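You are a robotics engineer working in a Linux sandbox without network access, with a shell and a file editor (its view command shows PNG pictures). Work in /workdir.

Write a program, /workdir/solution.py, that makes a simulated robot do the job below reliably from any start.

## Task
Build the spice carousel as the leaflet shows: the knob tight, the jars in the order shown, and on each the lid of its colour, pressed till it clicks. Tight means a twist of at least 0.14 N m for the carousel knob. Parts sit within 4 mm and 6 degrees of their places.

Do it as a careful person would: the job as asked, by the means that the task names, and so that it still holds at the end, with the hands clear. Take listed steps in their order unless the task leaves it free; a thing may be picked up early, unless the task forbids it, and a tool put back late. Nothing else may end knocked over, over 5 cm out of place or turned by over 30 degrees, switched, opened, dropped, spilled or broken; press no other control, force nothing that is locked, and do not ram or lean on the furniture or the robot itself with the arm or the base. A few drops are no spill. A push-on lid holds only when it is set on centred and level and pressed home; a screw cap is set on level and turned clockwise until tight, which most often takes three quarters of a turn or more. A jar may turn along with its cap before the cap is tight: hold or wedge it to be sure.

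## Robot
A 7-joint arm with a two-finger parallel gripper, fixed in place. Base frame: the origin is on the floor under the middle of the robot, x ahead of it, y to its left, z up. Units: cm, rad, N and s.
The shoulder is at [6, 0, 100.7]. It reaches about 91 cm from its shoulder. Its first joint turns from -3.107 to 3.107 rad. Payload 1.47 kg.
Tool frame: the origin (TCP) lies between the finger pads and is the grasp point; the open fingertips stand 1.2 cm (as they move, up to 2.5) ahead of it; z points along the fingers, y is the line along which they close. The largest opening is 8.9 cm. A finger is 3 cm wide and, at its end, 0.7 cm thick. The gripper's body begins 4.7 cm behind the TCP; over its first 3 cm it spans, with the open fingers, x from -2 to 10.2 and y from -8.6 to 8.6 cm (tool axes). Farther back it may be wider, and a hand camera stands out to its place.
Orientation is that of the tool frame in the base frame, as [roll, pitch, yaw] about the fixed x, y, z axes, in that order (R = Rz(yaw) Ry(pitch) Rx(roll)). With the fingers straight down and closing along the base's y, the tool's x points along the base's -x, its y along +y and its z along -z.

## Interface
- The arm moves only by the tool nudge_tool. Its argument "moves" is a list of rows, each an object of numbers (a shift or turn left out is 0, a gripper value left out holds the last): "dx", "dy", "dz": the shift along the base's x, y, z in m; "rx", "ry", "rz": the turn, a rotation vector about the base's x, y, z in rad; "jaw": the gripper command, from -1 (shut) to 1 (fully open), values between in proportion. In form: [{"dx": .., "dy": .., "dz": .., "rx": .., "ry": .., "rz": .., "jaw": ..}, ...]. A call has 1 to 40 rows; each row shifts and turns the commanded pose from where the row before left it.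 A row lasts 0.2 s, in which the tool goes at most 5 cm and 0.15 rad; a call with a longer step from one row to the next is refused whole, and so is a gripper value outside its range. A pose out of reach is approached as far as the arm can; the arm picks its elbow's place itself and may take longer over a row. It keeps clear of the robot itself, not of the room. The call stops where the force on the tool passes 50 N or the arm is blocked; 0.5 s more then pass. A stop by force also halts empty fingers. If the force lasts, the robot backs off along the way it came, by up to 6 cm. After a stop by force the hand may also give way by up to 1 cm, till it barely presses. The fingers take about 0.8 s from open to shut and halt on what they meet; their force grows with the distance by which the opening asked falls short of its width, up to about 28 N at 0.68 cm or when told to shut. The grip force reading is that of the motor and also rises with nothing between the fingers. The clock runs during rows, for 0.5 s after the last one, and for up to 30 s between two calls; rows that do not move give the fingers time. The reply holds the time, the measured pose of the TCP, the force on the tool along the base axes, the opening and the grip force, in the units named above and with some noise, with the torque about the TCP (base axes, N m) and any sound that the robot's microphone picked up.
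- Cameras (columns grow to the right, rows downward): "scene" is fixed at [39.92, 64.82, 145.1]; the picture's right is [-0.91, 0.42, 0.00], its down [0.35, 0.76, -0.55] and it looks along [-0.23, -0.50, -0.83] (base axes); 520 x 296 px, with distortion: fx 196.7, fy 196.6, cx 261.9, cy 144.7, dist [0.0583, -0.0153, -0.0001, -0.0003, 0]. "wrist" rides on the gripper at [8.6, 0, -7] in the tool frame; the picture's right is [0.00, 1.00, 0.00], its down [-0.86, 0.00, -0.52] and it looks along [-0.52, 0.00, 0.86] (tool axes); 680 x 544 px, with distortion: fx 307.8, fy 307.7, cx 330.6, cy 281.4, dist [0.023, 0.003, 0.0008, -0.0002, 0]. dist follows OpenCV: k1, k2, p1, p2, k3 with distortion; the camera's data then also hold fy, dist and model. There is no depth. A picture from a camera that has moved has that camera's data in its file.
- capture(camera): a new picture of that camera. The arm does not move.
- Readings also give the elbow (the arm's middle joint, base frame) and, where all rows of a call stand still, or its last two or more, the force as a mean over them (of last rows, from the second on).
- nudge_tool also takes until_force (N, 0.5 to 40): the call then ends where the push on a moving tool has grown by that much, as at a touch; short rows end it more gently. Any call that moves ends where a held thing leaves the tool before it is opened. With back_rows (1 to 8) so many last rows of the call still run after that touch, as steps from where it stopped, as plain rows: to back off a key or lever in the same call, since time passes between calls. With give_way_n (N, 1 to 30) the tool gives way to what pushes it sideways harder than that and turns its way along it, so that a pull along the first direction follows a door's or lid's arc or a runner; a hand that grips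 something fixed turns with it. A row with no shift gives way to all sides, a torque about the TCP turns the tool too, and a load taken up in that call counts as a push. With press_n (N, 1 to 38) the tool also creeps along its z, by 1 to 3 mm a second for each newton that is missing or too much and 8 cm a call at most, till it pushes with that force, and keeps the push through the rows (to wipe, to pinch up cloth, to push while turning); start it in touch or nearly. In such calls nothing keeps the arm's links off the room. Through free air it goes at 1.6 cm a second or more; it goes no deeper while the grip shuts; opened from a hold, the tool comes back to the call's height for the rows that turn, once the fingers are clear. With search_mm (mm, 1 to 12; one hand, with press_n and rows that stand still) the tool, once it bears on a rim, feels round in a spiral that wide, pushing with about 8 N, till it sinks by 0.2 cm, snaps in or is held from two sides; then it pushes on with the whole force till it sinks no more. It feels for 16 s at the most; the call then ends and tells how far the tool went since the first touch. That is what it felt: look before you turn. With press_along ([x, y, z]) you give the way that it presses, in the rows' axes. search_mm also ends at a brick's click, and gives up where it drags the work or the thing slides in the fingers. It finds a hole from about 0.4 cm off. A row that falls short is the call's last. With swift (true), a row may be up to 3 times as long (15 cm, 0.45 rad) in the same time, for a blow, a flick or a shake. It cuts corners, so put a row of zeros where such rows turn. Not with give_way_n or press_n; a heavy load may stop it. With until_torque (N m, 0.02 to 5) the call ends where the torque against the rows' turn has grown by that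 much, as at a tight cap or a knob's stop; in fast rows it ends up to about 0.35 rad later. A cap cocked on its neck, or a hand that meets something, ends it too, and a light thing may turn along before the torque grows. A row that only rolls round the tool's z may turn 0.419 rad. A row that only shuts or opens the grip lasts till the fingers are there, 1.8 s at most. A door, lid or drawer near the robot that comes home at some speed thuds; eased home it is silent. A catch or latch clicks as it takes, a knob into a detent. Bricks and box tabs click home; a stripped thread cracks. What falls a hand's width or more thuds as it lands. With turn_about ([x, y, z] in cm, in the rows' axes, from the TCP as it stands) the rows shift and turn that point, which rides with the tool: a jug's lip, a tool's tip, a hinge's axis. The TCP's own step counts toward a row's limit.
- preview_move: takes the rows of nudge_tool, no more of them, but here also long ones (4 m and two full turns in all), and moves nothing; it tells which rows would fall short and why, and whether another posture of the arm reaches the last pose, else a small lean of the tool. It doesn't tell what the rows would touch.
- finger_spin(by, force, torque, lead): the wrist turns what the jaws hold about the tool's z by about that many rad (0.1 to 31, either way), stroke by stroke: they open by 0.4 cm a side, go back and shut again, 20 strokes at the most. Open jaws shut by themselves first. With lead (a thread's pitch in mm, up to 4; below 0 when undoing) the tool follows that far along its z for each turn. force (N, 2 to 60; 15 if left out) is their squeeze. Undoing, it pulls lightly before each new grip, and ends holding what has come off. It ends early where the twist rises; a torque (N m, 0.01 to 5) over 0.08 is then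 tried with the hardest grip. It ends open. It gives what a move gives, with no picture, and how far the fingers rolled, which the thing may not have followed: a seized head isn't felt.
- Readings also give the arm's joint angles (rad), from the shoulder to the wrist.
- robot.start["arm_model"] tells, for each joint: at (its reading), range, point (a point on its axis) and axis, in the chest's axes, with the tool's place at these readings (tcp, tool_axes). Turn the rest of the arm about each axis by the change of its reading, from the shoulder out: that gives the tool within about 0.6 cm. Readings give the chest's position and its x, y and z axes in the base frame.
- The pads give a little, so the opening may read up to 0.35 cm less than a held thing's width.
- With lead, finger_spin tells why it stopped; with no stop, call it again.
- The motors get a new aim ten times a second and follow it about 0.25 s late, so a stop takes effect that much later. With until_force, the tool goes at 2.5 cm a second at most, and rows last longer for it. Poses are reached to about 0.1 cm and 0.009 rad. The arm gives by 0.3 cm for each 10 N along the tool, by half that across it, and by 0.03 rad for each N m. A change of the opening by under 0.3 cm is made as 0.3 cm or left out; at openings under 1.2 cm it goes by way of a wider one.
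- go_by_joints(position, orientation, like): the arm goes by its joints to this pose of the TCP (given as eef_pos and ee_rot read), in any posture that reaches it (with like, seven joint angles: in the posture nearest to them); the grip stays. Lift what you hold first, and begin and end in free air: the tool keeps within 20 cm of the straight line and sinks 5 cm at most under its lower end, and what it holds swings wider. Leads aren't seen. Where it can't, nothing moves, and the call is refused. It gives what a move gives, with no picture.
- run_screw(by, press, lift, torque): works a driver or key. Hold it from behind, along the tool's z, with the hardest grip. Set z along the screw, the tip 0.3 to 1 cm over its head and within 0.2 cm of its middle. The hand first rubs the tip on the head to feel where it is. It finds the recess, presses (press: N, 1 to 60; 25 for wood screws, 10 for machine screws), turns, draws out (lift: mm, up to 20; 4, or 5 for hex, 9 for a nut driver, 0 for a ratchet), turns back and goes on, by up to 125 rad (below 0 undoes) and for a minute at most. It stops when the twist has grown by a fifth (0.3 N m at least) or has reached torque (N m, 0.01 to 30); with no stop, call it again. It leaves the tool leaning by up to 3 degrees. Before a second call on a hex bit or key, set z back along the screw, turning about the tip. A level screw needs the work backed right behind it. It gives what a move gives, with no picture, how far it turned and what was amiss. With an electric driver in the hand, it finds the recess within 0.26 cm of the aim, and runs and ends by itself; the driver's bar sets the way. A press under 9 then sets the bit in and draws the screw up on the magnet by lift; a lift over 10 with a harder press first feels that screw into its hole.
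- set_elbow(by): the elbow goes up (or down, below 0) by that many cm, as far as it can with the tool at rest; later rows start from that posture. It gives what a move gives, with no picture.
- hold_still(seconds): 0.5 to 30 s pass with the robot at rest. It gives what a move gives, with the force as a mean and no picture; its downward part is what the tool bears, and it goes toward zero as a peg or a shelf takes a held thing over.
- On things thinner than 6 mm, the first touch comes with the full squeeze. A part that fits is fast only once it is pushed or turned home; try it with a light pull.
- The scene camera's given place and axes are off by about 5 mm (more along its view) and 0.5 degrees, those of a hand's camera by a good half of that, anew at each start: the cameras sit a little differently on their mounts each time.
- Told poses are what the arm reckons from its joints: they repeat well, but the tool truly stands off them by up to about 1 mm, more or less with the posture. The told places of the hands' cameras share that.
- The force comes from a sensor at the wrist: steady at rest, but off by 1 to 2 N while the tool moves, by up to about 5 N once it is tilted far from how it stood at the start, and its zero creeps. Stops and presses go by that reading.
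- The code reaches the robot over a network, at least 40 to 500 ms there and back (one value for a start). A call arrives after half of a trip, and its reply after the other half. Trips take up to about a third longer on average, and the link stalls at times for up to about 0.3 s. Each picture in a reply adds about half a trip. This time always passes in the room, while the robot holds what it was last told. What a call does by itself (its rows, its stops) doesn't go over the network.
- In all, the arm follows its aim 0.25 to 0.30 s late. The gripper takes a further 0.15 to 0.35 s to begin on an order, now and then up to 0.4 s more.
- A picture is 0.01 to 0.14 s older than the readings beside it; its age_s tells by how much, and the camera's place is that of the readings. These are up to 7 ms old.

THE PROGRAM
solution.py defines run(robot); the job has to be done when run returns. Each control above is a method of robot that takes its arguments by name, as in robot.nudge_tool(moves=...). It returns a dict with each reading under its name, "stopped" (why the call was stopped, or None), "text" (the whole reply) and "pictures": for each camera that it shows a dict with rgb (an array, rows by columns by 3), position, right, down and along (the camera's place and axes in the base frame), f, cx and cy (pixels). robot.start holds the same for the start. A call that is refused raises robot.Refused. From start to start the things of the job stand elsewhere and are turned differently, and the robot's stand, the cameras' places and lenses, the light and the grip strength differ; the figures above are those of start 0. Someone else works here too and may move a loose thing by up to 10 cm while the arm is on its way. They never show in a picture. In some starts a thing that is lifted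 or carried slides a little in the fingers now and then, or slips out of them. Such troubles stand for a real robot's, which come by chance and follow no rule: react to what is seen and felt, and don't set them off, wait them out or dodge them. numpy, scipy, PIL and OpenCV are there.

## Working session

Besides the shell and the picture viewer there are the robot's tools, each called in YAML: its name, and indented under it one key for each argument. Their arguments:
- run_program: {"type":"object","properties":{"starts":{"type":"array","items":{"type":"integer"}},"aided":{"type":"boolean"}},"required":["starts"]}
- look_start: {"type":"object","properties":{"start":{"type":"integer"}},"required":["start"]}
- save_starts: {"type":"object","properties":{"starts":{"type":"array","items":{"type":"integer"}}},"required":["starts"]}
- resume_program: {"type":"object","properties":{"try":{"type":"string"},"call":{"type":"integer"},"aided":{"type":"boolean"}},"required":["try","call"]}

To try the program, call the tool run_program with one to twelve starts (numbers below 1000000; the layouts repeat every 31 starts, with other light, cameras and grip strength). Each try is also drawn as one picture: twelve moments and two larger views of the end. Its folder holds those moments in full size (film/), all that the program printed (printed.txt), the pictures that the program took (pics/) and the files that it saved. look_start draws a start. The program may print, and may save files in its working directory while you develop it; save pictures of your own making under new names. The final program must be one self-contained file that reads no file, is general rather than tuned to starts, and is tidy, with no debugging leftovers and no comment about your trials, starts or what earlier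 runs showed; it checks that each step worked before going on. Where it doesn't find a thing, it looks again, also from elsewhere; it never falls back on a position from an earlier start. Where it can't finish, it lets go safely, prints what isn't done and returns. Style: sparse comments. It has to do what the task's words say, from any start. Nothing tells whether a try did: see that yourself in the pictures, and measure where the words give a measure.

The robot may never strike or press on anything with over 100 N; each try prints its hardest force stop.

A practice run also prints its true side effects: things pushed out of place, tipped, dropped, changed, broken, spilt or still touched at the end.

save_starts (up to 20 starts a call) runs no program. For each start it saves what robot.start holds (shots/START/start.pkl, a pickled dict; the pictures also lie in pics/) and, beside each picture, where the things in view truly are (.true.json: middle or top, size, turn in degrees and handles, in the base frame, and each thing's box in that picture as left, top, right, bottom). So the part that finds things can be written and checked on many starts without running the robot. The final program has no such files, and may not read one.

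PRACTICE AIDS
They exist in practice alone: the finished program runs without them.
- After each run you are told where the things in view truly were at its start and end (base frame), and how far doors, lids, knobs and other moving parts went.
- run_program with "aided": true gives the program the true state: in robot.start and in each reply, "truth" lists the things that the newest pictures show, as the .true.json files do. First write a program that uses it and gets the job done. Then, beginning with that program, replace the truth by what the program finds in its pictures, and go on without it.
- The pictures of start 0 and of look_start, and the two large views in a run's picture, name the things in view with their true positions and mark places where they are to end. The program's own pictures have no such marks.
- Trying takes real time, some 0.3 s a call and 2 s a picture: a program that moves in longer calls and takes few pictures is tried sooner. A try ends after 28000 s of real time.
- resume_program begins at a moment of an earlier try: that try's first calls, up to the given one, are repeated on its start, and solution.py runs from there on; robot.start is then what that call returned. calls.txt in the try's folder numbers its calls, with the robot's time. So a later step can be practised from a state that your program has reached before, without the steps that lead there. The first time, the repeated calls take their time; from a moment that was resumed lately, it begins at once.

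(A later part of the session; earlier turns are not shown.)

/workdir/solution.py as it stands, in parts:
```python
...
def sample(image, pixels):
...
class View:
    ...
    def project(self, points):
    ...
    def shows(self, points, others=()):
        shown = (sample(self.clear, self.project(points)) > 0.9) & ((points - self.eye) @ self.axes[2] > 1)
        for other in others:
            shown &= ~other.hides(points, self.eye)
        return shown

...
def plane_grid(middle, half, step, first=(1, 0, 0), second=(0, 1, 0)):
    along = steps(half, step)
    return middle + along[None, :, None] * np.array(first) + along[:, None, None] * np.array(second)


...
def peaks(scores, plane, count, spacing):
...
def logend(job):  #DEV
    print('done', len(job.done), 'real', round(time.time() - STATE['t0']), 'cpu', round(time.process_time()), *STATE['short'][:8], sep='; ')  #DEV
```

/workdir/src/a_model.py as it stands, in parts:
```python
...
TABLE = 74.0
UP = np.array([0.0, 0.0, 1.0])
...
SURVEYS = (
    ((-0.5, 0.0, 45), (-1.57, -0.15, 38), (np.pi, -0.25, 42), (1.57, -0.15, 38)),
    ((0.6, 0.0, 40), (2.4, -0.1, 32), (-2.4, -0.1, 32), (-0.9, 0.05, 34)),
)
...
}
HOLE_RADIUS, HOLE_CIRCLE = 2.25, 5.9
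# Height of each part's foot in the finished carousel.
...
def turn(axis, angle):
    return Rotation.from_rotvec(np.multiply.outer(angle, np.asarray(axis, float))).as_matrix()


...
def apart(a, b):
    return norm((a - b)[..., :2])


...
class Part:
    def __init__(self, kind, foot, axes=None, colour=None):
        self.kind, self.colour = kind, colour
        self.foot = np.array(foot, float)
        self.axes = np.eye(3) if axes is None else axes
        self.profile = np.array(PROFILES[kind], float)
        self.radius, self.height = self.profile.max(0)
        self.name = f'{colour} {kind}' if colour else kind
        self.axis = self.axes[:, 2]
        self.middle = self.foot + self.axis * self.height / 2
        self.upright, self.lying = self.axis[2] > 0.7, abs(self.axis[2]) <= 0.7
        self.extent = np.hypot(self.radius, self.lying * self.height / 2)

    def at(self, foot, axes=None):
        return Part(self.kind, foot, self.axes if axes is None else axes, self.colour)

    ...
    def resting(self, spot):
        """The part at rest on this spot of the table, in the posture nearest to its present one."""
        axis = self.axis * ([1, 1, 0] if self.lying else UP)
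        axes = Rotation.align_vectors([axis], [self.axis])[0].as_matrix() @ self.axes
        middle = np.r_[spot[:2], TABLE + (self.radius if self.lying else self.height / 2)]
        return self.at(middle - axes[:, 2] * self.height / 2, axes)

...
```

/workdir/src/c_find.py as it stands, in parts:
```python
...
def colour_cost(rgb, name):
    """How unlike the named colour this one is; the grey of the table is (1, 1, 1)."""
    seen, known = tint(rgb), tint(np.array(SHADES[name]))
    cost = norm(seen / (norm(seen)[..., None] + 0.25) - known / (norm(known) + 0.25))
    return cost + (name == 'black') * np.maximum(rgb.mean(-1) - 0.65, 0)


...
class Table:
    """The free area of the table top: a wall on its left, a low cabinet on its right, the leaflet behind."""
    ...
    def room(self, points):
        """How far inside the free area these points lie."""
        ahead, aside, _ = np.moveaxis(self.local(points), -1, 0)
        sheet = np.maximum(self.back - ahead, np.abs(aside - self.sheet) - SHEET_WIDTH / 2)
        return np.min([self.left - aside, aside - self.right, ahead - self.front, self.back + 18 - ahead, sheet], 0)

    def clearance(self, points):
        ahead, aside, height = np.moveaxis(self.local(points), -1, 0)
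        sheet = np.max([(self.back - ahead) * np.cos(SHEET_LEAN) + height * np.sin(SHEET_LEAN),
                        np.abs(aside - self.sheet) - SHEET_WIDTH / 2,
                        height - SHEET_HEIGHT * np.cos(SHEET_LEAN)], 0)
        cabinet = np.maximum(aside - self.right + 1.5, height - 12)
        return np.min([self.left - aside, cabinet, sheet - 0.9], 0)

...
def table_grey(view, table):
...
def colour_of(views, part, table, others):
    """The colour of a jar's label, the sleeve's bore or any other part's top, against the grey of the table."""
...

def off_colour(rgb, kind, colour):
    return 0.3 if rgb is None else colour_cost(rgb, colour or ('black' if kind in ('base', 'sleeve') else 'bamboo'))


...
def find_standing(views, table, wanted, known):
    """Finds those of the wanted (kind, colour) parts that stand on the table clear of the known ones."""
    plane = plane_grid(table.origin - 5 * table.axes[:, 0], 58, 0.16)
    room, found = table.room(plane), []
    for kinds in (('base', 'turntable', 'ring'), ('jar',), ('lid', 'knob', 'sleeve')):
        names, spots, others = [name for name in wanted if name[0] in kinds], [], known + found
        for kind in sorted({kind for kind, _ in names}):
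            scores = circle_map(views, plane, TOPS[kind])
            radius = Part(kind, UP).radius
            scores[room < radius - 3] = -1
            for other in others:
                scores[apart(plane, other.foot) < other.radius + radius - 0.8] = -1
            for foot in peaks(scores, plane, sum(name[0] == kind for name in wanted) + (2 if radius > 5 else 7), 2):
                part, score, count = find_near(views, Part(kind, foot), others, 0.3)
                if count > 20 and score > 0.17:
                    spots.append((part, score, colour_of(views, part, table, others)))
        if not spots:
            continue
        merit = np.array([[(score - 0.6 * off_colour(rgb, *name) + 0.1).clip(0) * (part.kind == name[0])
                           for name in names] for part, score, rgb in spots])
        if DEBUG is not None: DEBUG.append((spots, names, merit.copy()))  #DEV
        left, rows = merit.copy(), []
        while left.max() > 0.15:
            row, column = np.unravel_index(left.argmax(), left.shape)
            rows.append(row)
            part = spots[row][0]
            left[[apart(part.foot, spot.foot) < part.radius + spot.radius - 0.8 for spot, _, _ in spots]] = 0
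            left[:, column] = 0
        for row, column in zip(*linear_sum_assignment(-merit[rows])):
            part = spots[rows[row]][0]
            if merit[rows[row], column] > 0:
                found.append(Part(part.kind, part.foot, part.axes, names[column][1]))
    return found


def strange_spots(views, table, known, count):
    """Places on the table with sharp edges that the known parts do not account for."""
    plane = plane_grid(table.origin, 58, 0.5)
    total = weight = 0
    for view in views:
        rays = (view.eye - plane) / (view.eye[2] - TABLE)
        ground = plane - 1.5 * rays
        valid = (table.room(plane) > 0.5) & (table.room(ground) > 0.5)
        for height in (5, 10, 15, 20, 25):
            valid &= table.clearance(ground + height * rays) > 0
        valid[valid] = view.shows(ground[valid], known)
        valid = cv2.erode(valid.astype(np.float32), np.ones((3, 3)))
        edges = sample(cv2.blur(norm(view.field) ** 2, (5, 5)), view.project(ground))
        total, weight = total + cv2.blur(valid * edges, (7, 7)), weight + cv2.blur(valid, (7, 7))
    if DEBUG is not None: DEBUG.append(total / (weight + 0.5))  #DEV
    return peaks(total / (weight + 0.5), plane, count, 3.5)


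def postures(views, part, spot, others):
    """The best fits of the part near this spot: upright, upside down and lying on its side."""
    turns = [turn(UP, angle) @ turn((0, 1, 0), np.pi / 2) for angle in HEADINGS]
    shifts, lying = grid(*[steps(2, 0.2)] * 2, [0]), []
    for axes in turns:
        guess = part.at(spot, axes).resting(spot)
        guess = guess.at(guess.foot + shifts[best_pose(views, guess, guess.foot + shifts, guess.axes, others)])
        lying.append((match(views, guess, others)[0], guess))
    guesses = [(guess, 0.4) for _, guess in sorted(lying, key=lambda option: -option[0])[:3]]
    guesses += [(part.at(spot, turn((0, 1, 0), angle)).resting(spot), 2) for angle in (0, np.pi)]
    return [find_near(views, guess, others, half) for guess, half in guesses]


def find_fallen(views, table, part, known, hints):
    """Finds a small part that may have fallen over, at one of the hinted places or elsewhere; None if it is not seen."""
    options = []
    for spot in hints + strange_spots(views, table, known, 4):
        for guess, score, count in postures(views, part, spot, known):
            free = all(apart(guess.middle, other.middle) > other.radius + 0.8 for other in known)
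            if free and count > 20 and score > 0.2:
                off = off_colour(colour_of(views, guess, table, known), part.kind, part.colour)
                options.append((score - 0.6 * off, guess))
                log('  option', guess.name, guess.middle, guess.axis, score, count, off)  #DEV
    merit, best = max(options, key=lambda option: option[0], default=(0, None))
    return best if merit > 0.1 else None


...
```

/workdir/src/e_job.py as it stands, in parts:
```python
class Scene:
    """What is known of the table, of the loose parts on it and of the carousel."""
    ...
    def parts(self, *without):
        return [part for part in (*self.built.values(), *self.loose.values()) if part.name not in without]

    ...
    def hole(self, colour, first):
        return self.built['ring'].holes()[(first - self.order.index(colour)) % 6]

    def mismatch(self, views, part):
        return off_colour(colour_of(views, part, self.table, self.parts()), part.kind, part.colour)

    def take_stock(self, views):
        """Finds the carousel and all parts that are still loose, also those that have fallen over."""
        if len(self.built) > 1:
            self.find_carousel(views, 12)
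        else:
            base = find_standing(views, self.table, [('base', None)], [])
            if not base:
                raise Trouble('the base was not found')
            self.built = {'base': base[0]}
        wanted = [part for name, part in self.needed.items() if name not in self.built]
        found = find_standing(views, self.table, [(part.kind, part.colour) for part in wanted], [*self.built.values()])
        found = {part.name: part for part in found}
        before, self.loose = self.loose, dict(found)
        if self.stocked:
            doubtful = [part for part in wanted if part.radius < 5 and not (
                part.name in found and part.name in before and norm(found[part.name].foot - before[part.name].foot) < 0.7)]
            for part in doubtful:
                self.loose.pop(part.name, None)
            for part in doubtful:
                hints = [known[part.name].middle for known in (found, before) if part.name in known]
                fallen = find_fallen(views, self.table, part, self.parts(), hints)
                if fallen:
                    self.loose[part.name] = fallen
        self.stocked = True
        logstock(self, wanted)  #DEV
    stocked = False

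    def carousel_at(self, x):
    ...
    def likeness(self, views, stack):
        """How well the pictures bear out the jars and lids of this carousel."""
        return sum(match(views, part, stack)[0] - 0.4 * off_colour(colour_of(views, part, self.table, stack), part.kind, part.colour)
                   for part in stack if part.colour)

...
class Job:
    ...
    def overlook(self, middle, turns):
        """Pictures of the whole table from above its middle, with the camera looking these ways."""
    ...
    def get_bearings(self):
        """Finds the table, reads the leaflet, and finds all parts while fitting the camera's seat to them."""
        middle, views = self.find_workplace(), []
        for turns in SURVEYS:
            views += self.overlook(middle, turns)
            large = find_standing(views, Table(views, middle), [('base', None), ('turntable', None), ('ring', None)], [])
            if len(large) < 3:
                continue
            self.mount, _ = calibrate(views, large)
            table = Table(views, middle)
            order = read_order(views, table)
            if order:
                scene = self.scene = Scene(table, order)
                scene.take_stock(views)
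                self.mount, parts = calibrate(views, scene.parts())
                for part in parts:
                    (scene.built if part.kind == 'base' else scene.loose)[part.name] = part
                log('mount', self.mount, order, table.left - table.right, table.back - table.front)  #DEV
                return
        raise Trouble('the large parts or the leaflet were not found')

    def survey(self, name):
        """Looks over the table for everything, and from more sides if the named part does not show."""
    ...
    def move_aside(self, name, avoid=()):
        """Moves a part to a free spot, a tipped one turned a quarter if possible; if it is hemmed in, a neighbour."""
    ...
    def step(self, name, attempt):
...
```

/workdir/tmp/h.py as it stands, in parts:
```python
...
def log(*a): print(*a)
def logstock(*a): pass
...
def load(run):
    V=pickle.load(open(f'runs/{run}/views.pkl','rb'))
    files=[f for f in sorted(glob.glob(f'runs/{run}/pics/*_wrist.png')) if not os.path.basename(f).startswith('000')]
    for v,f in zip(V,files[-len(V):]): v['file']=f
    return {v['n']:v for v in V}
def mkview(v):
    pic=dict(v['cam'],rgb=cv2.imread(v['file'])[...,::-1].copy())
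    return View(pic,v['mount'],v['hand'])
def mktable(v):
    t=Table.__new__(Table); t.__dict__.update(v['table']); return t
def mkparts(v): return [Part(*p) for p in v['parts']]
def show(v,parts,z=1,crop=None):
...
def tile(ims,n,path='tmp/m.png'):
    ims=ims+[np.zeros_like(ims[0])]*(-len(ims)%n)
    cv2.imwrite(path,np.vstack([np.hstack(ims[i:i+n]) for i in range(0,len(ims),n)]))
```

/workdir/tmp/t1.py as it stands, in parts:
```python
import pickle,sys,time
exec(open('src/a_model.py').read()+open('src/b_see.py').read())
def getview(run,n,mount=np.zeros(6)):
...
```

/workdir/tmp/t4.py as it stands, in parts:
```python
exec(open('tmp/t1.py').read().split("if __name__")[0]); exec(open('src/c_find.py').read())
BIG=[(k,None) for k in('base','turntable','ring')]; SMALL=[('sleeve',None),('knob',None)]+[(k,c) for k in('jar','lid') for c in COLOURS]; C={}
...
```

View /workdir/tmp/m.png

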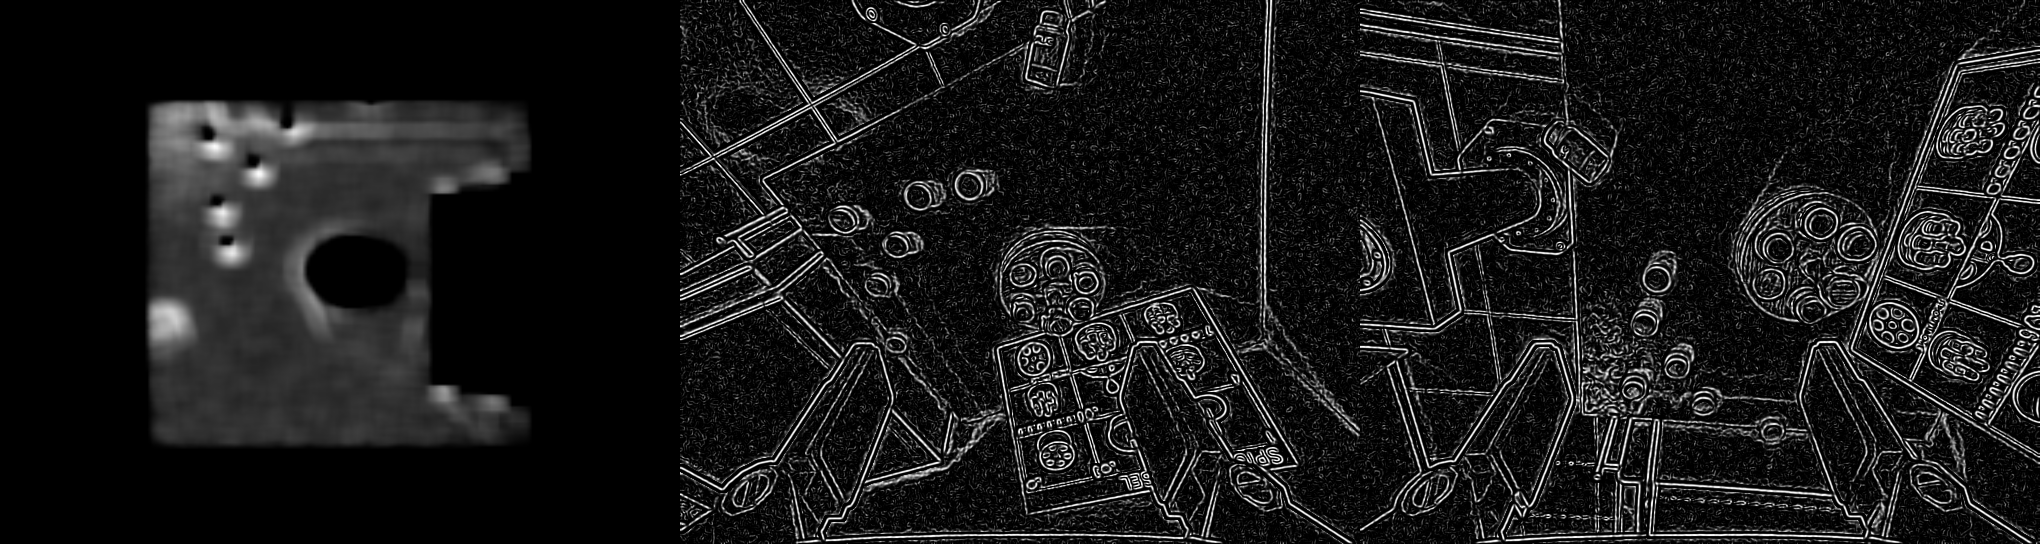

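```bash
cd /workdir; python - <<'E'
C='src/c_find.py'; s=open(C).read()
i=s.index('def strange_spots('); j=s.index('def postures(')
s=s[:i]+'''def strange_spots(views, table, shade, known, count):
    """Places on the table that have this shade and that the known parts do not account for."""
    plane = plane_grid(table.origin, 58, 0.5)
    total = weight = 0
    for view in views:
        rays = (view.eye - plane) / (view.eye[2] - TABLE)
        ground = plane - 1.5 * rays
        valid = (table.room(plane) > 0) & (table.room(ground) > -1)
        for height in (5, 10, 15, 20, 25):
            valid &= table.clearance(ground + height * rays) > 0
        valid[valid] = view.shows(ground[valid], known)
        valid = cv2.erode(valid.astype(np.float32), np.ones((3, 3)))
        rgb = sample(view.smooth, view.project(ground)) / table_grey(view, table)
        if shade == 'black':
            light = rgb.mean(-1)
            like = (0.75 - light * cv2.blur(valid, (25, 25)) / (cv2.blur(light * valid, (25, 25)) + 1e-4)).clip(0)
        else:
            like = (0.5 - colour_cost(rgb, shade)).clip(0)
        total, weight = total + cv2.blur(valid * like, (5, 5)), weight + cv2.blur(valid, (5, 5))
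    if DEBUG is not None: DEBUG.append(total / (weight + 0.5))  #DEV
    return peaks(total / (weight + 0.5), plane, count, 3.5)


'''+s[j:]
s=s.replace("strange_spots(views, table, known, 4)","strange_spots(views, table, part.shade, known, 6 if part.shade == 'black' else 3)")
s=s.replace('''def off_colour(rgb, kind, colour):
    return 0.3 if rgb is None else colour_cost(rgb, colour or ('black' if kind in ('base', 'sleeve') else 'bamboo'))
''','''def off_colour(rgb, part):
    return 0.3 if rgb is None else colour_cost(rgb, part.shade)
''')
s=s.replace("off = off_colour(colour_of(views, guess, table, known), part.kind, part.colour)","off = off_colour(colour_of(views, guess, table, known), part)")
s=s.replace('"""Finds those of the wanted (kind, colour) parts that','"""Finds those of the wanted parts that')
s=s.replace("names, spots, others = [name for name in wanted if name[0] in kinds], [], known + found","group, spots, others = [part for part in wanted if part.kind in kinds], [], known + found")
s=s.replace("for kind in sorted({kind for kind, _ in names}):","for kind in sorted({part.kind for part in group}):")
s=s.replace("""            for foot in peaks(scores, plane, sum(name[0] == kind for name in wanted) + (2 if radius > 5 else 7), 2):""","""            for foot in peaks(scores, plane, sum(part.kind == kind for part in group) + (2 if radius > 5 else 7), 2):""")
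s=s.replace("""off_colour(rgb, *name) + 0.1).clip(0) * (part.kind == name[0])
                           for name in names] for part, score, rgb in spots])""","""off_colour(rgb, sought) + 0.1).clip(0) * (part.kind == sought.kind)
                           for sought in group] for part, score, rgb in spots])""")
s=s.replace("        if DEBUG is not None: DEBUG.append((spots, names, merit.copy()))  #DEV\n","")
s=s.replace("found.append(Part(part.kind, part.foot, part.axes, names[column][1]))","found.append(group[column].at(part.foot, part.axes))")
open(C,'w').write(s)
def sub(path, old, new):
    s=open(path).read(); assert s.count(old)==1, (path, s.count(old), old[:60]); open(path,'w').write(s.replace(old,new))
sub('src/a_model.py',"        self.axis = self.axes[:, 2]\n","        self.shade = colour or ('black' if kind in ('base', 'sleeve') else 'bamboo')\n        self.axis = self.axes[:, 2]\n")
J='src/e_job.py'
sub(J,"""    def mismatch(self, views, part):
        return off_colour(colour_of(views, part, self.table, self.parts()), part.kind, part.colour)
""","""    def mismatch(self, views, part):
        return off_colour(colour_of(views, part, self.table, self.parts()), part)
""")
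sub(J,"[('base', None)], [])","[Part('base', UP)], [])")
sub(J,"""        found = find_standing(views, self.table, [(part.kind, part.colour) for part in wanted], [*self.built.values()])
        found = {part.name: part for part in found}
""","""        found = {part.name: part for part in find_standing(views, self.table, wanted, [*self.built.values()])}
""")
sub(J,"""off_colour(colour_of(views, part, self.table, stack), part.kind, part.colour)""","""off_colour(colour_of(views, part, self.table, stack), part)""")
sub(J,"[('base', None), ('turntable', None), ('ring', None)], [])","[Part(kind, UP) for kind in LARGE], [])")
sub(C,"for kinds in (('base', 'turntable', 'ring'), ('jar',)","for kinds in (LARGE, ('jar',)")
sub('src/a_model.py',"HOLE_RADIUS, HOLE_CIRCLE =","LARGE = ('base', 'turntable', 'ring')\nHOLE_RADIUS, HOLE_CIRCLE =")
sub(J,"        self.stocked = True\n        logstock(self, wanted)  #DEV\n    stocked = False\n","        logstock(self, wanted)  #DEV\n")
sub(J,"        if self.stocked:\n","        if again:\n")
sub(J,"def take_stock(self, views):\n        \"\"\"Finds the carousel and all parts that are still loose, also those that have fallen over.\"\"\"","def take_stock(self, views, again=True):\n        \"\"\"Finds the carousel and all loose parts; on a later look, those not seen where they were may have fallen.\"\"\"")
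sub(J,"scene.take_stock(views)\n                self.mount","scene.take_stock(views, again=False)\n                self.mount")
E
cat > tmp/t7.py <<'E'
exec(open('tmp/h.py').read())
V=load('016_start20'); views=[mkview(V[n]) for n in (177,179,181,183)]; T=mktable(V[185]); known=mkparts(V[185])
DEBUG=[]
print(np.array(strange_spots(views,T,'yellow',known,3)), DEBUG[0].max())
k2=[p for p in known if p.name!='black lid']
print(np.array(strange_spots(views,T,'black',k2,4)), DEBUG[1].max())
for c in ('black','red','yellow'):
    p=find_fallen(views,T,Part('lid',UP,colour=c),[p for p in known if p.name!=c+' lid'],[]); print('->',p.middle,p.axis)
E
python tmp/t7.py | sed -E 's/(\.[0-9]{2})[0-9]+/\1/g' | uniq
cat > tmp/mkresume.py <<'E'
# usage: mkresume.py run view_n dev_body_file : appends a dev run() that restores the job's knowledge
import sys,pickle,base64
run,n,body=sys.argv[1:4]
v={x['n']:x for x in pickle.load(open(f'/workdir/runs/{run}/views.pkl','rb'))}[int(n)]
def plain(x):
    import numpy as np
    if isinstance(x,dict): return {k:plain(y) for k,y in x.items()}
    if isinstance(x,(list,tuple)): return [plain(y) for y in x]
    if isinstance(x,(np.ndarray,np.generic)): return x.tolist()
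    return x
st=plain({k:v.get(k) for k in ('mount','parts','built','table','order','first')})
open('/workdir/solution.py','a').write(f'''
ST={st!r}
def restore(robot):
    job=Job(robot); job.mount=np.array(ST['mount'])
    t=Table.__new__(Table); t.__dict__.update({{k:np.array(v) for k,v in ST['table'].items()}})
    sc=job.scene=Scene(t,ST['order'] or ['red','black','blue','orange','green','yellow'])
    for k,f,a,c in ST['parts']:
        p=Part(k,f,np.array(a),c)
        if p.name not in ST['built']: sc.loose[p.name]=p
    P={{Part(k,f,None,c).name:Part(k,f,np.array(a),c) for k,f,a,c in ST['parts']}}
    sc.built={{n:P[n] for n in ST['built']}}
    job.fastened={{n for n in sc.built if n=='knob' or 'lid' in n}}
    sc.first_hole=ST['first'] or 0
    j=[p for p in sc.built.values() if p.kind=='jar']
    if j: sc.first_hole=min(range(6),key=lambda k: apart(sc.hole(j[0].colour,k),j[0].foot))
    job.get_bearings=lambda: None
    return job
'''+open(body).read())
E
cat > tmp/b_flip.py <<'E'
def run(robot):
    job=restore(robot); sc=job.scene
    try:
        job.survey('yellow jar')
        job.step('yellow jar',0)
        for name,n in (('orange lid',2),('red lid',1),('black lid',2)):
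            p=sc.loose[name]
            sc.loose[name]=p.at(p.foot,turn((1,0,0),np.pi)).resting(p.foot)
            for i in range(n):
                job.move_aside(name)
            if n==2:
                p=sc.loose[name]; sc.loose[name]=p.at(p.foot,turn((1,0,0),np.pi)).resting(p.foot)
        for turns in SURVEYS: job.overlook(sc.table.origin,turns)
    except Trouble as t:
        log('TROUBLE',t)
    logend(job)
E
./mk.sh; python tmp/mkresume.py 016_start20 185 tmp/b_flip.py
```

```text
[[40.95 18.73 74.  ]
 [43.45 16.23 74.  ]
 [39.95 15.22 74.  ]] 0.38
[[ 50.45 -20.77  74.  ]
 [ 53.95   2.22  74.  ]
 [ 52.45  -6.28  74.  ]
 [ 43.95  19.73  74.  ]] 0.34
  option black lid [ 50.43 -21.22  76.1 ] [0.29 0.96 0.  ] 0.31 214 0.15
  option black lid [ 50.43 -21.22  76.1 ] [0.28 0.96 0.  ] 0.31 215 0.15
  option black lid [ 50.42 -21.22  76.1 ] [0.29 0.96 0.  ] 0.31 215 0.15
  option black lid [ 50.03 -22.41  74.85] [0. 0. 1.] 0.63 220 0.23
  option black lid [ 50.06 -22.34  74.85] [ 0.  0. -1.] 0.63 219 0.17
  option black lid [43.26 17.75 76.1 ] [ 0.59  0.8  -0.  ] 0.26 226 0.90
  option black lid [43.23 17.75 76.1 ] [-0.59 -0.81  0.  ] 0.25 226 0.90
  option black lid [43.23 17.75 76.1 ] [-0.59 -0.81 -0.  ] 0.25 226 0.90
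-> [ 50.06 -22.34  74.85] [ 0.  0. -1.]
  option red lid [51.74 -8.26 76.1 ] [-0.63 -0.78  0.  ] 0.27 227 0.02
  option red lid [51.82 -8.15 76.1 ] [ 0.6  0.8 -0. ] 0.28 225 0.02
  option red lid [51.75 -8.25 76.1 ] [-0.63 -0.78 -0.  ] 0.28 229 0.02
  option red lid [51.49 -8.32 74.85] [0. 0. 1.] 0.71 228 0.02
  option red lid [51.52 -8.27 74.85] [ 0.  0. -1.] 0.70 228 0.03
  option red lid [51.15 -7.61 76.1 ] [-0.92  0.38 -0.  ] 0.21 225 0.02
  option red lid [51.28 -8.11 76.1 ] [-0.37  0.93  0.  ] 0.24 228 0.03
  option red lid [50.84 -8.8  74.85] [0. 0. 1.] 0.28 227 0.03
  option red lid [50.88 -8.74 74.85] [ 0.  0. -1.] 0.28 228 0.02
  option red lid [51.61 -9.44 74.85] [0. 0. 1.] 0.20 228 0.04
-> [51.49 -8.32 74.85] [0. 0. 1.]
  option yellow lid [42.14 17.2  76.1 ] [ 0.77 -0.64  0.  ] 0.32 226 0.00
  option yellow lid [42.13 17.2  76.1 ] [ 0.77 -0.63 -0.  ] 0.32 226 0.00
  option yellow lid [40.88 18.1  76.1 ] [-0.77  0.64 -0.  ] 0.29 225 0.01
  option yellow lid [40.91 17.93 74.85] [0. 0. 1.] 0.22 227 0.01
  option yellow lid [40.97 17.92 74.85] [ 0.  0. -1.] 0.22 228 0.01
  option yellow lid [ 77.03 -28.95  76.1 ] [ 0.52 -0.86 -0.  ] 0.41 171 0.03
  option yellow lid [ 77.06 -28.93  76.1 ] [ 0.47 -0.88 -0.  ] 0.41 171 0.03
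  option yellow lid [ 77.01 -28.87  76.1 ] [-0.49  0.87  0.  ] 0.41 171 0.03
  option yellow lid [ 77.6  -29.98  74.85] [0. 0. 1.] 0.61 165 0.03
  option yellow lid [ 77.57 -29.87  74.85] [ 0.  0. -1.] 0.61 165 0.04
  option yellow lid [43.84 16.   76.1 ] [ 0.8  -0.59  0.  ] 0.55 226 0.24
  option yellow lid [43.82 16.02 76.1 ] [-0.8  0.6 -0. ] 0.53 226 0.25
  option yellow lid [43.84 16.   76.1 ] [ 0.8  -0.59  0.  ] 0.55 226 0.24
  option yellow lid [43.25 16.13 74.85] [0. 0. 1.] 0.27 227 0.20
  option yellow lid [43.42 16.05 74.85] [ 0.  0. -1.] 0.28 228 0.24
-> [ 77.6  -29.98  74.85] [0. 0. 1.]
1629 solution.py
```

resume_program:
  try: "016_start20"
  call: 176

```text
start 20: the program ran to its end; ended at 690 s after 51 calls; force stops 0; side effects: none; picture: runs/017_start20/film.png
truly, at the start (base frame, cm): carousel base middle [75.9, 6.2, 81.3], turned 170.0 degrees; bamboo turntable middle [73.0, 27.7, 76.0], turned -98.0 degrees; bamboo jar ring middle [76.5, -13.8, 75.5], turned -83.0 degrees; steel sleeve middle [57.7, -5.7, 76.3], turned -40.0 degrees; red spice jar middle [49.9, 20.7, 77.5], turned -152.0 degrees; yellow spice jar middle [47.9, 13.5, 77.5], turned 20.0 degrees; green spice jar middle [43.1, 35.6, 77.5], turned 82.0 degrees; orange spice jar middle [58.0, 19.3, 77.5], turned -156.0 degrees; blue spice jar middle [57.9, 31.2, 77.5], turned -100.0 degrees; black spice jar middle [50.2, 36.4, 77.5], turned 164.0 degrees; carousel knob middle [55.2, 9.7, 75.6], turned 3.0 degrees; red jar lid middle [51.6, -8.2, 74.8], turned -69.0 degrees; yellow jar lid middle [77.6, -29.8, 74.8], turned -119.0 degrees; green jar lid middle [63.4, 5.3, 74.8], turned -81.0 degrees; orange jar lid middle [53.3, 0.3, 74.8], turned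 0.0 degrees; blue jar lid middle [57.7, -16.5, 74.8], turned 148.0 degrees
truly, at the end (base frame, cm): bamboo turntable middle [74.0, 6.6, 77.8], turned -98.0 degrees; bamboo jar ring middle [74.1, 6.7, 81.3], turned -84.0 degrees; steel sleeve middle [74.1, 6.8, 85.1], turned -31.0 degrees; red spice jar middle [68.6, 9.0, 80.1], turned -152.0 degrees; yellow spice jar middle [69.5, 3.3, 80.1], turned 67.0 degrees; green spice jar middle [74.9, 0.9, 80.1], turned 119.0 degrees; orange spice jar middle [79.6, 4.5, 80.1], turned -156.0 degrees; blue spice jar middle [78.7, 10.3, 80.1], turned -104.0 degrees; black spice jar middle [73.3, 12.6, 80.1], turned -76.0 degrees; carousel knob middle [74.0, 6.7, 89.1], turned 8.0 degrees; red jar lid middle [51.6, -8.2, 74.8], turned -69.0 degrees; yellow jar lid middle [77.6, -29.8, 74.8], turned -119.0 degrees; green jar lid middle [63.4, -24.7, 74.8], turned -51.0 degrees; orange jar lid middle [51.0, 7.1, 74.8], turned -178.0 degrees; blue jar lid middle [57.7, -16.5, 74.8], turned 148.0 degrees; black jar lid middle [50.2, -22.2, 74.8], turned -29.0 degrees
done; 0; real; 339; cpu; 17; 51 TROUBLE the orange lid left the fingers
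```

```bash
cd /workdir; grep -v option runs/017_start20/log.txt | cut -c1-215 | sed -n '1,200p' | tr -s ' ' | tail -n +8
```

```text
8 stock 7 of 7 orange lid[53.2 0.2] red lid[51.5 -8.3] yellow lid[ 77.6 -30. ] blue lid[ 57.6 -16.6] green lid[ 63.4 -24.9] black lid[ 50.1 -22.4] yellow jar[41.7 17.5][-0.82 0.57 -0. ]
8 move aside yellow jar [-0.82 0.57 -0. ] 0.03 -1.12 2.07
9 . 569.30 [40.78 18.25 94.19] e [ 0.09 0.03 -0.01] F [-0.4 -0.8 2. ] w 5.81 q [ 0.73 -0.14 0.29 2.56 -1.2 1.24 2.36] 
10 confirm yellow jar [-0.12 0.07] 0.48 122 colour 0.03
11 . 575.00 [40.6 18.33 82.55] e [ 0.02 0.03 -0.03] F [-0.5 -0.8 2. ] w 5.81 q [ 0.72 0.23 0.29 2.53 -1.38 1.23 2.73] 
12 confirm yellow jar [ 0.02 -0.05] 0.43 121 colour 0.03
13 . 578.40 [40.59 18.2 76.75] e [-0.02 -0.07 0.07] F [-0.5 -0.8 1.8] w 5.81 q [ 0.74 0.44 0.26 2.46 -1.46 1.25 2.88] 
14 . 580.20 [40.52 18.23 76.76] e [-0.09 -0.04 0.08] F [-0.5 -1.1 2.2] w 4.16 q [ 0.74 0.44 0.26 2.46 -1.45 1.25 2.88] 
14 grip yellow jar 4.16 -1.12
15 . 581.10 [40.59 18.24 78.2 ] e [-0.02 -0.03 0.02] F [-0.5 -0.9 0.9] w 4.16 q [ 0.73 0.39 0.27 2.48 -1.44 1.25 2.84] 
15 aside [52.98 17.29 74. ] 0.45 3.05 0.00
16 . 586.80 [53.6 17.48 99.59] e [-0.02 -0. 0.07] F [-0.3 -0.2 -1.1] w 4.16 q [ 0.61 0.57 -0.42 1.19 0.2 1.87 -0.04] 
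17 held yellow jar [ 0. 0.08 0.03 -0. 0. ] [0.66 0.66] [0. 0.08 0.03]
18 . 588.70 [53.73 17.52 87.88] e [0.03 0.02 0.05] F [-0.4 -0.3 -0.7] w 4.16 q [ 0.64 0.67 -0.43 1.4 0.24 1.62 -0.08] 
19 . 593.40 [53.65 17.42 78.95] e [-0.05 -0.08 0.62] F [-0.1 -0.2 0.1] w 4.16 q [ 0.62 0.78 -0.39 1.48 0.27 1.43 -0.09] {'stopped': 'stopped in row 3: the force on the tool changed by as much as was aske', '
19 set down yellow jar [-0.05 -0.08 0.12] stopped in row 3: the force on the tool changed by as much as was asked; the commanded pose now lies on the row's line, as far along as the tool got
20 . 594.70 [53.66 17.42 78.95] e [0.01 0. 0. ] F [-0.3 -0.3 0.2] w 5.75 q [ 0.62 0.78 -0.39 1.48 0.27 1.43 -0.09] 
21 . 596.40 [53.61 17.49 95.15] e [-0.04 0.07 0.02] F [-0.3 -0.4 0.1] w 5.75 q [ 0.6 0.6 -0.39 1.27 0.2 1.79 -0.05] 
21 plan yellow jar 0.16 tilt -0.20 -2.58 -2.27 0.01 0.09
22 . 600.10 [52.89 17.1 95.15] e [ 0.03 -0.02 0.02] F [ 0. -0.3 0.3] w 4.97 q [ 0.67 0. -0.36 2.13 0.14 0.85 -0.69] 
23 confirm yellow jar [-0.19 -0.09] 0.53 131 colour 0.30
24 . 604.90 [52.69 17.04 85.69] e [0.02 0.01 0. ] F [0.2 0. 0.7] w 4.97 q [ 0.65 0.15 -0.33 2.26 0.3 0.59 -0.83] 
25 confirm yellow jar [-0.01 -0.04] 0.50 124 colour 0.01
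26 . 607.10 [52.59 17.05 82.51] e [-0.07 0.05 -0.03] F [-0.1 0. 0.5] w 4.97 q [ 0.7 0.23 -0.37 2.27 0.38 0.51 -0.89] 
27 . 608.60 [52.58 17.07 82.51] e [-0.08 0.07 -0.03] F [ 0.5 -0.4 1.1] w 3.35 q [ 0.7 0.23 -0.37 2.27 0.38 0.51 -0.89] 
27 grip yellow jar 3.35 -0.20
28 . 609.70 [52.64 17.06 84.02] e [-0.02 0.06 -0.02] F [-0.1 0. -0.4] w 3.35 q [ 0.7 0.19 -0.38 2.27 0.34 0.55 -0.86] 
29 . 613.00 [ 69.24 2.86 100.95] e [-0.04 -0. -0.06] F [ 0.1 0. -0.6] w 3.35 q [ 0.36 0.5 -0.52 1.34 0.42 1.27 -1.11] 
30 held yellow jar [-0.09 0.11 -0.05 0.01 0. ] [0.43 0.41] [ 0.42 -0.78 -0.05]
30 carousel [74.08 6.68] moved [0.04 0.02] -0.00 score 0.55 324
31 . 615.10 [69.24 2.87 90.7 ] e [-0.05 0. 0.08] F [-0.2 -0.1 -0.1] w 3.35 q [ 0.34 0.54 -0.45 1.58 0.52 0.97 -1.23] 
32 . 617.00 [69.33 2.87 88.72] e [0.04 0. 3.9 ] F [-0.3 0.2 1.3] w 3.35 q [ 0.33 0.56 -0.43 1.59 0.53 0.95 -1.24] {'stopped': 'stopped in row 2: the force on the tool changed by as much as was aske', 'sto
32 lowered yellow jar [ 0.02 -0.02 3.5 ] [-0.3 0.2 1.3]
33 . 634.30 [69.68 2.81 88.65] e [ 0.35 -0.06 -0.07] F [-0.9 2.2 5.1] w 3.35 q [ 0.3 0.57 -0.4 1.58 0.52 0.94 -1.24] {'the tool went since the first ': '[0.36, -0.04, -0.07]'}
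34 held yellow jar [ 0.03 -0.13 0.12 -0.04 -0. ] [0.35 0.36] [ 0.1 -0.21 0.14]
34 lowered yellow jar [0.88 0.63 3.59] [-0.9 2.2 5.1]
35 . 651.70 [69.68 3.37 88.8 ] e [0. 0.56 0.15] F [-3.1 -3. 9.2] w 3.32 q [ 0.31 0.56 -0.39 1.59 0.49 0.92 -1.18] {'the tool went since the first ': '[0.0, 0.58, 0.15]'}
36 held yellow jar [ 0.08 -0.02 -0.11 -0. -0. ] [0.27 0.27] [ 0.06 0.01 -0.11]
36 lowered yellow jar [0.45 0.53 3.74] [-3.1 -3. 9.2]
37 . 661.20 [69.12 3.12 85.08] e [-0.56 -0.25 -3.72] F [ 0.1 -0.4 0.8] w 3.27 q [ 0.26 0.57 -0.33 1.68 0.56 0.81 -1.28] {'stopped': 'stopped in row 3: it sank and bears again, or is held from two sides; ', '
37 lowered yellow jar [0.12 0.61 0.05] [ 0.1 -0.4 0.8]
38 . 662.50 [69.12 3.12 85.08] e [0. 0. 0.] F [0.1 0. 0.6] w 4.13 q [ 0.26 0.57 -0.33 1.68 0.56 0.81 -1.28] 
39 . 663.90 [69.06 3.04 95.34] e [-0.06 -0.08 -0.03] F [0.1 0.3 0.5] w 4.13 q [ 0.27 0.47 -0.37 1.53 0.42 1.06 -1.15] 
40 carousel [74.07 6.74] moved [-0.02 0.06] -0.02 score 0.46 297
40 seated yellow jar [ 0.04 -0.01] 0.53 94 colour 0.30
40 move aside orange lid [ 0. 0. -1.] 0.01 0.45 -2.10
41 . 666.60 [53.48 0.64 95.36] e [ 0.03 -0.03 -0.01] F [-0.1 -0.5 1.1] w 5.81 q [ 0.57 0.26 -0.44 1.78 -0.24 1.4 -0.85] 
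42 confirm orange lid [0.1 0.22] 0.73 57 colour 0.08
43 . 673.60 [53.45 0.88 80.43] e [-0.1 -0.01 -0.05] F [-0.3 -0.3 0.9] w 5.81 q [ 0.56 0.5 -0.44 1.93 -0.17 1.06 -0.8 ] 
44 confirm orange lid [ 0.03 -0.06] 0.67 57 colour 0.33
45 . 675.90 [53.61 0.82 77.01] e [ 0.03 -0.01 -0.07] F [-0.3 -0.4 0.9] w 5.81 q [ 0.54 0.56 -0.42 1.94 -0.15 0.97 -0.79] 
46 . 678.00 [53.63 0.8 77.1 ] e [ 0.05 -0.03 0.02] F [-0.2 -0.6 1.1] w 4.21 q [ 0.54 0.56 -0.42 1.94 -0.15 0.97 -0.79] 
46 grip orange lid 4.21 0.45
47 . 678.90 [53.61 0.82 78.6 ] e [ 0.03 -0.01 0.02] F [-0.1 -0.5 0.8] w 4.21 q [ 0.55 0.53 -0.42 1.94 -0.16 1. -0.8 ] 
47 aside [55.94 2.28 74. ] -1.12 2.31 0.02
48 . 685.50 [54.39 3.86 96.29] e [ 0.04 -0.01 0.07] F [-0.2 -0.6 1.9] w 4.21 q [ 0.42 -0.06 0.02 2.42 -1.47 1.02 2.25] 
49 held orange lid [-0.1 -0.2 0.01 0.07 -0. ] [0.85 0.85] [-0.1 -0.2 0.01]
50 . 687.40 [54.61 3.81 85.7 ] e [0.05 0.05 0.02] F [-0.3 -0.9 1.9] w 4.21 q [ 0.41 0.22 0.02 2.4 -1.64 1.01 2.56] 
51 . 690.20 [54.62 3.73 79.96] e [ 0.06 -0.03 3.78] F [-0.4 -0.5 1.7] w 2.67 q [ 0.48 0.4 -0.04 2.36 -1.7 1.01 2.71] {'stopped': 'stopped in row 2: the held thing left the tool; the commanded pose is ', '
51 TROUBLE the orange lid left the fingers
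```

View /workdir/runs/017_start20/film.png

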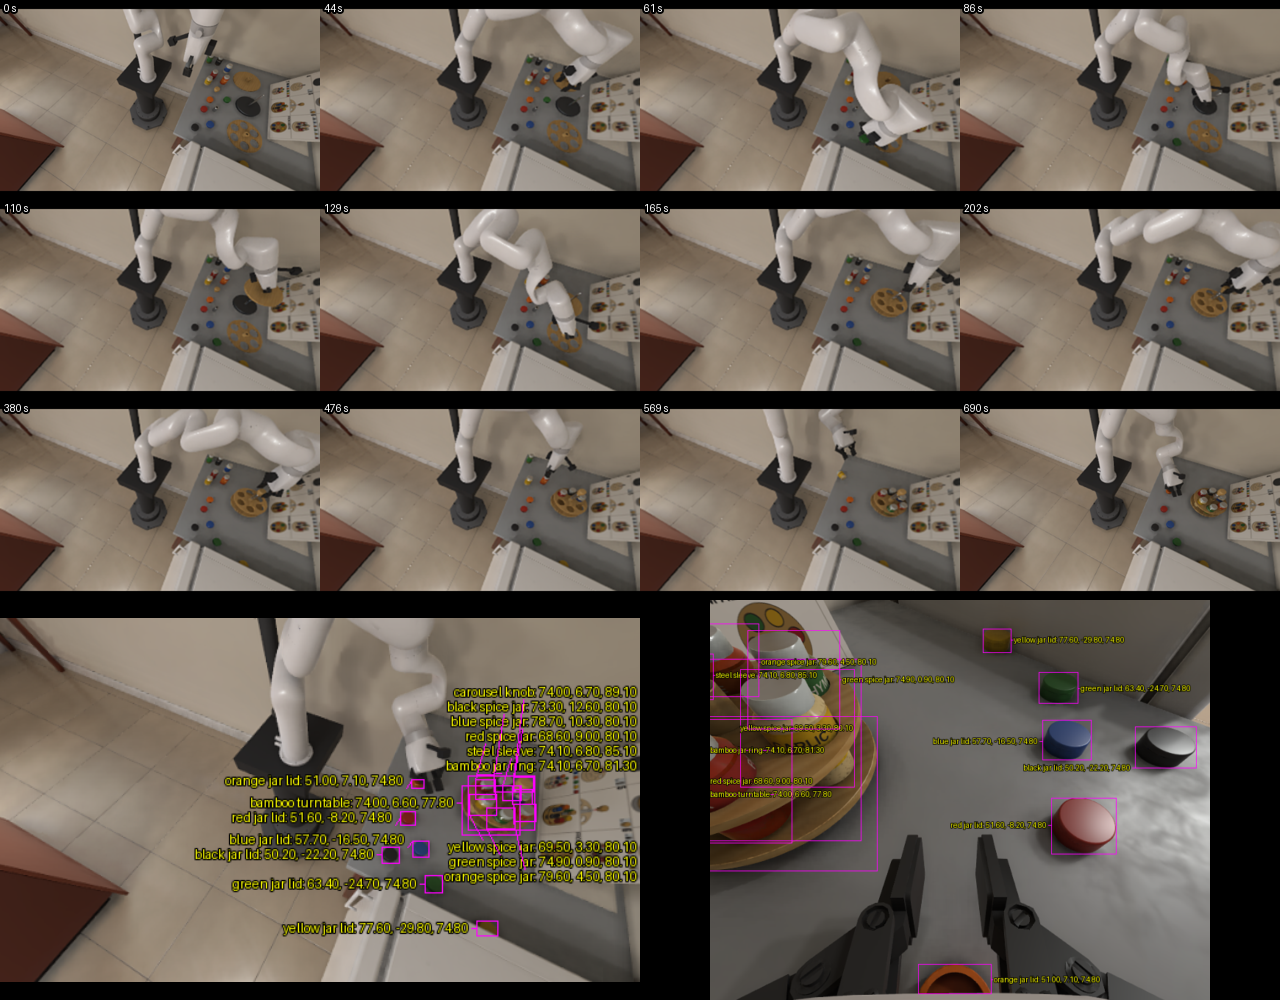

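```bash
cd /workdir; cat > tmp/t8.py <<'E'
exec(open('tmp/h.py').read())
run=sys.argv[1]; V=load(run); ims=[]
for n in map(int,sys.argv[2].split(',')):
    v=mkview(V[n]); P=mkparts(V[n]); p,A,w=V[n]['hand']
    ims.append(show(v,P if len(sys.argv)<4 else [],2,(p+A[:,2]*3.5,250)))
tile(ims,4)
E
python tmp/t8.py 017_start20 25,30,34,36,44,49,10,12
```

```text
(no output)
```

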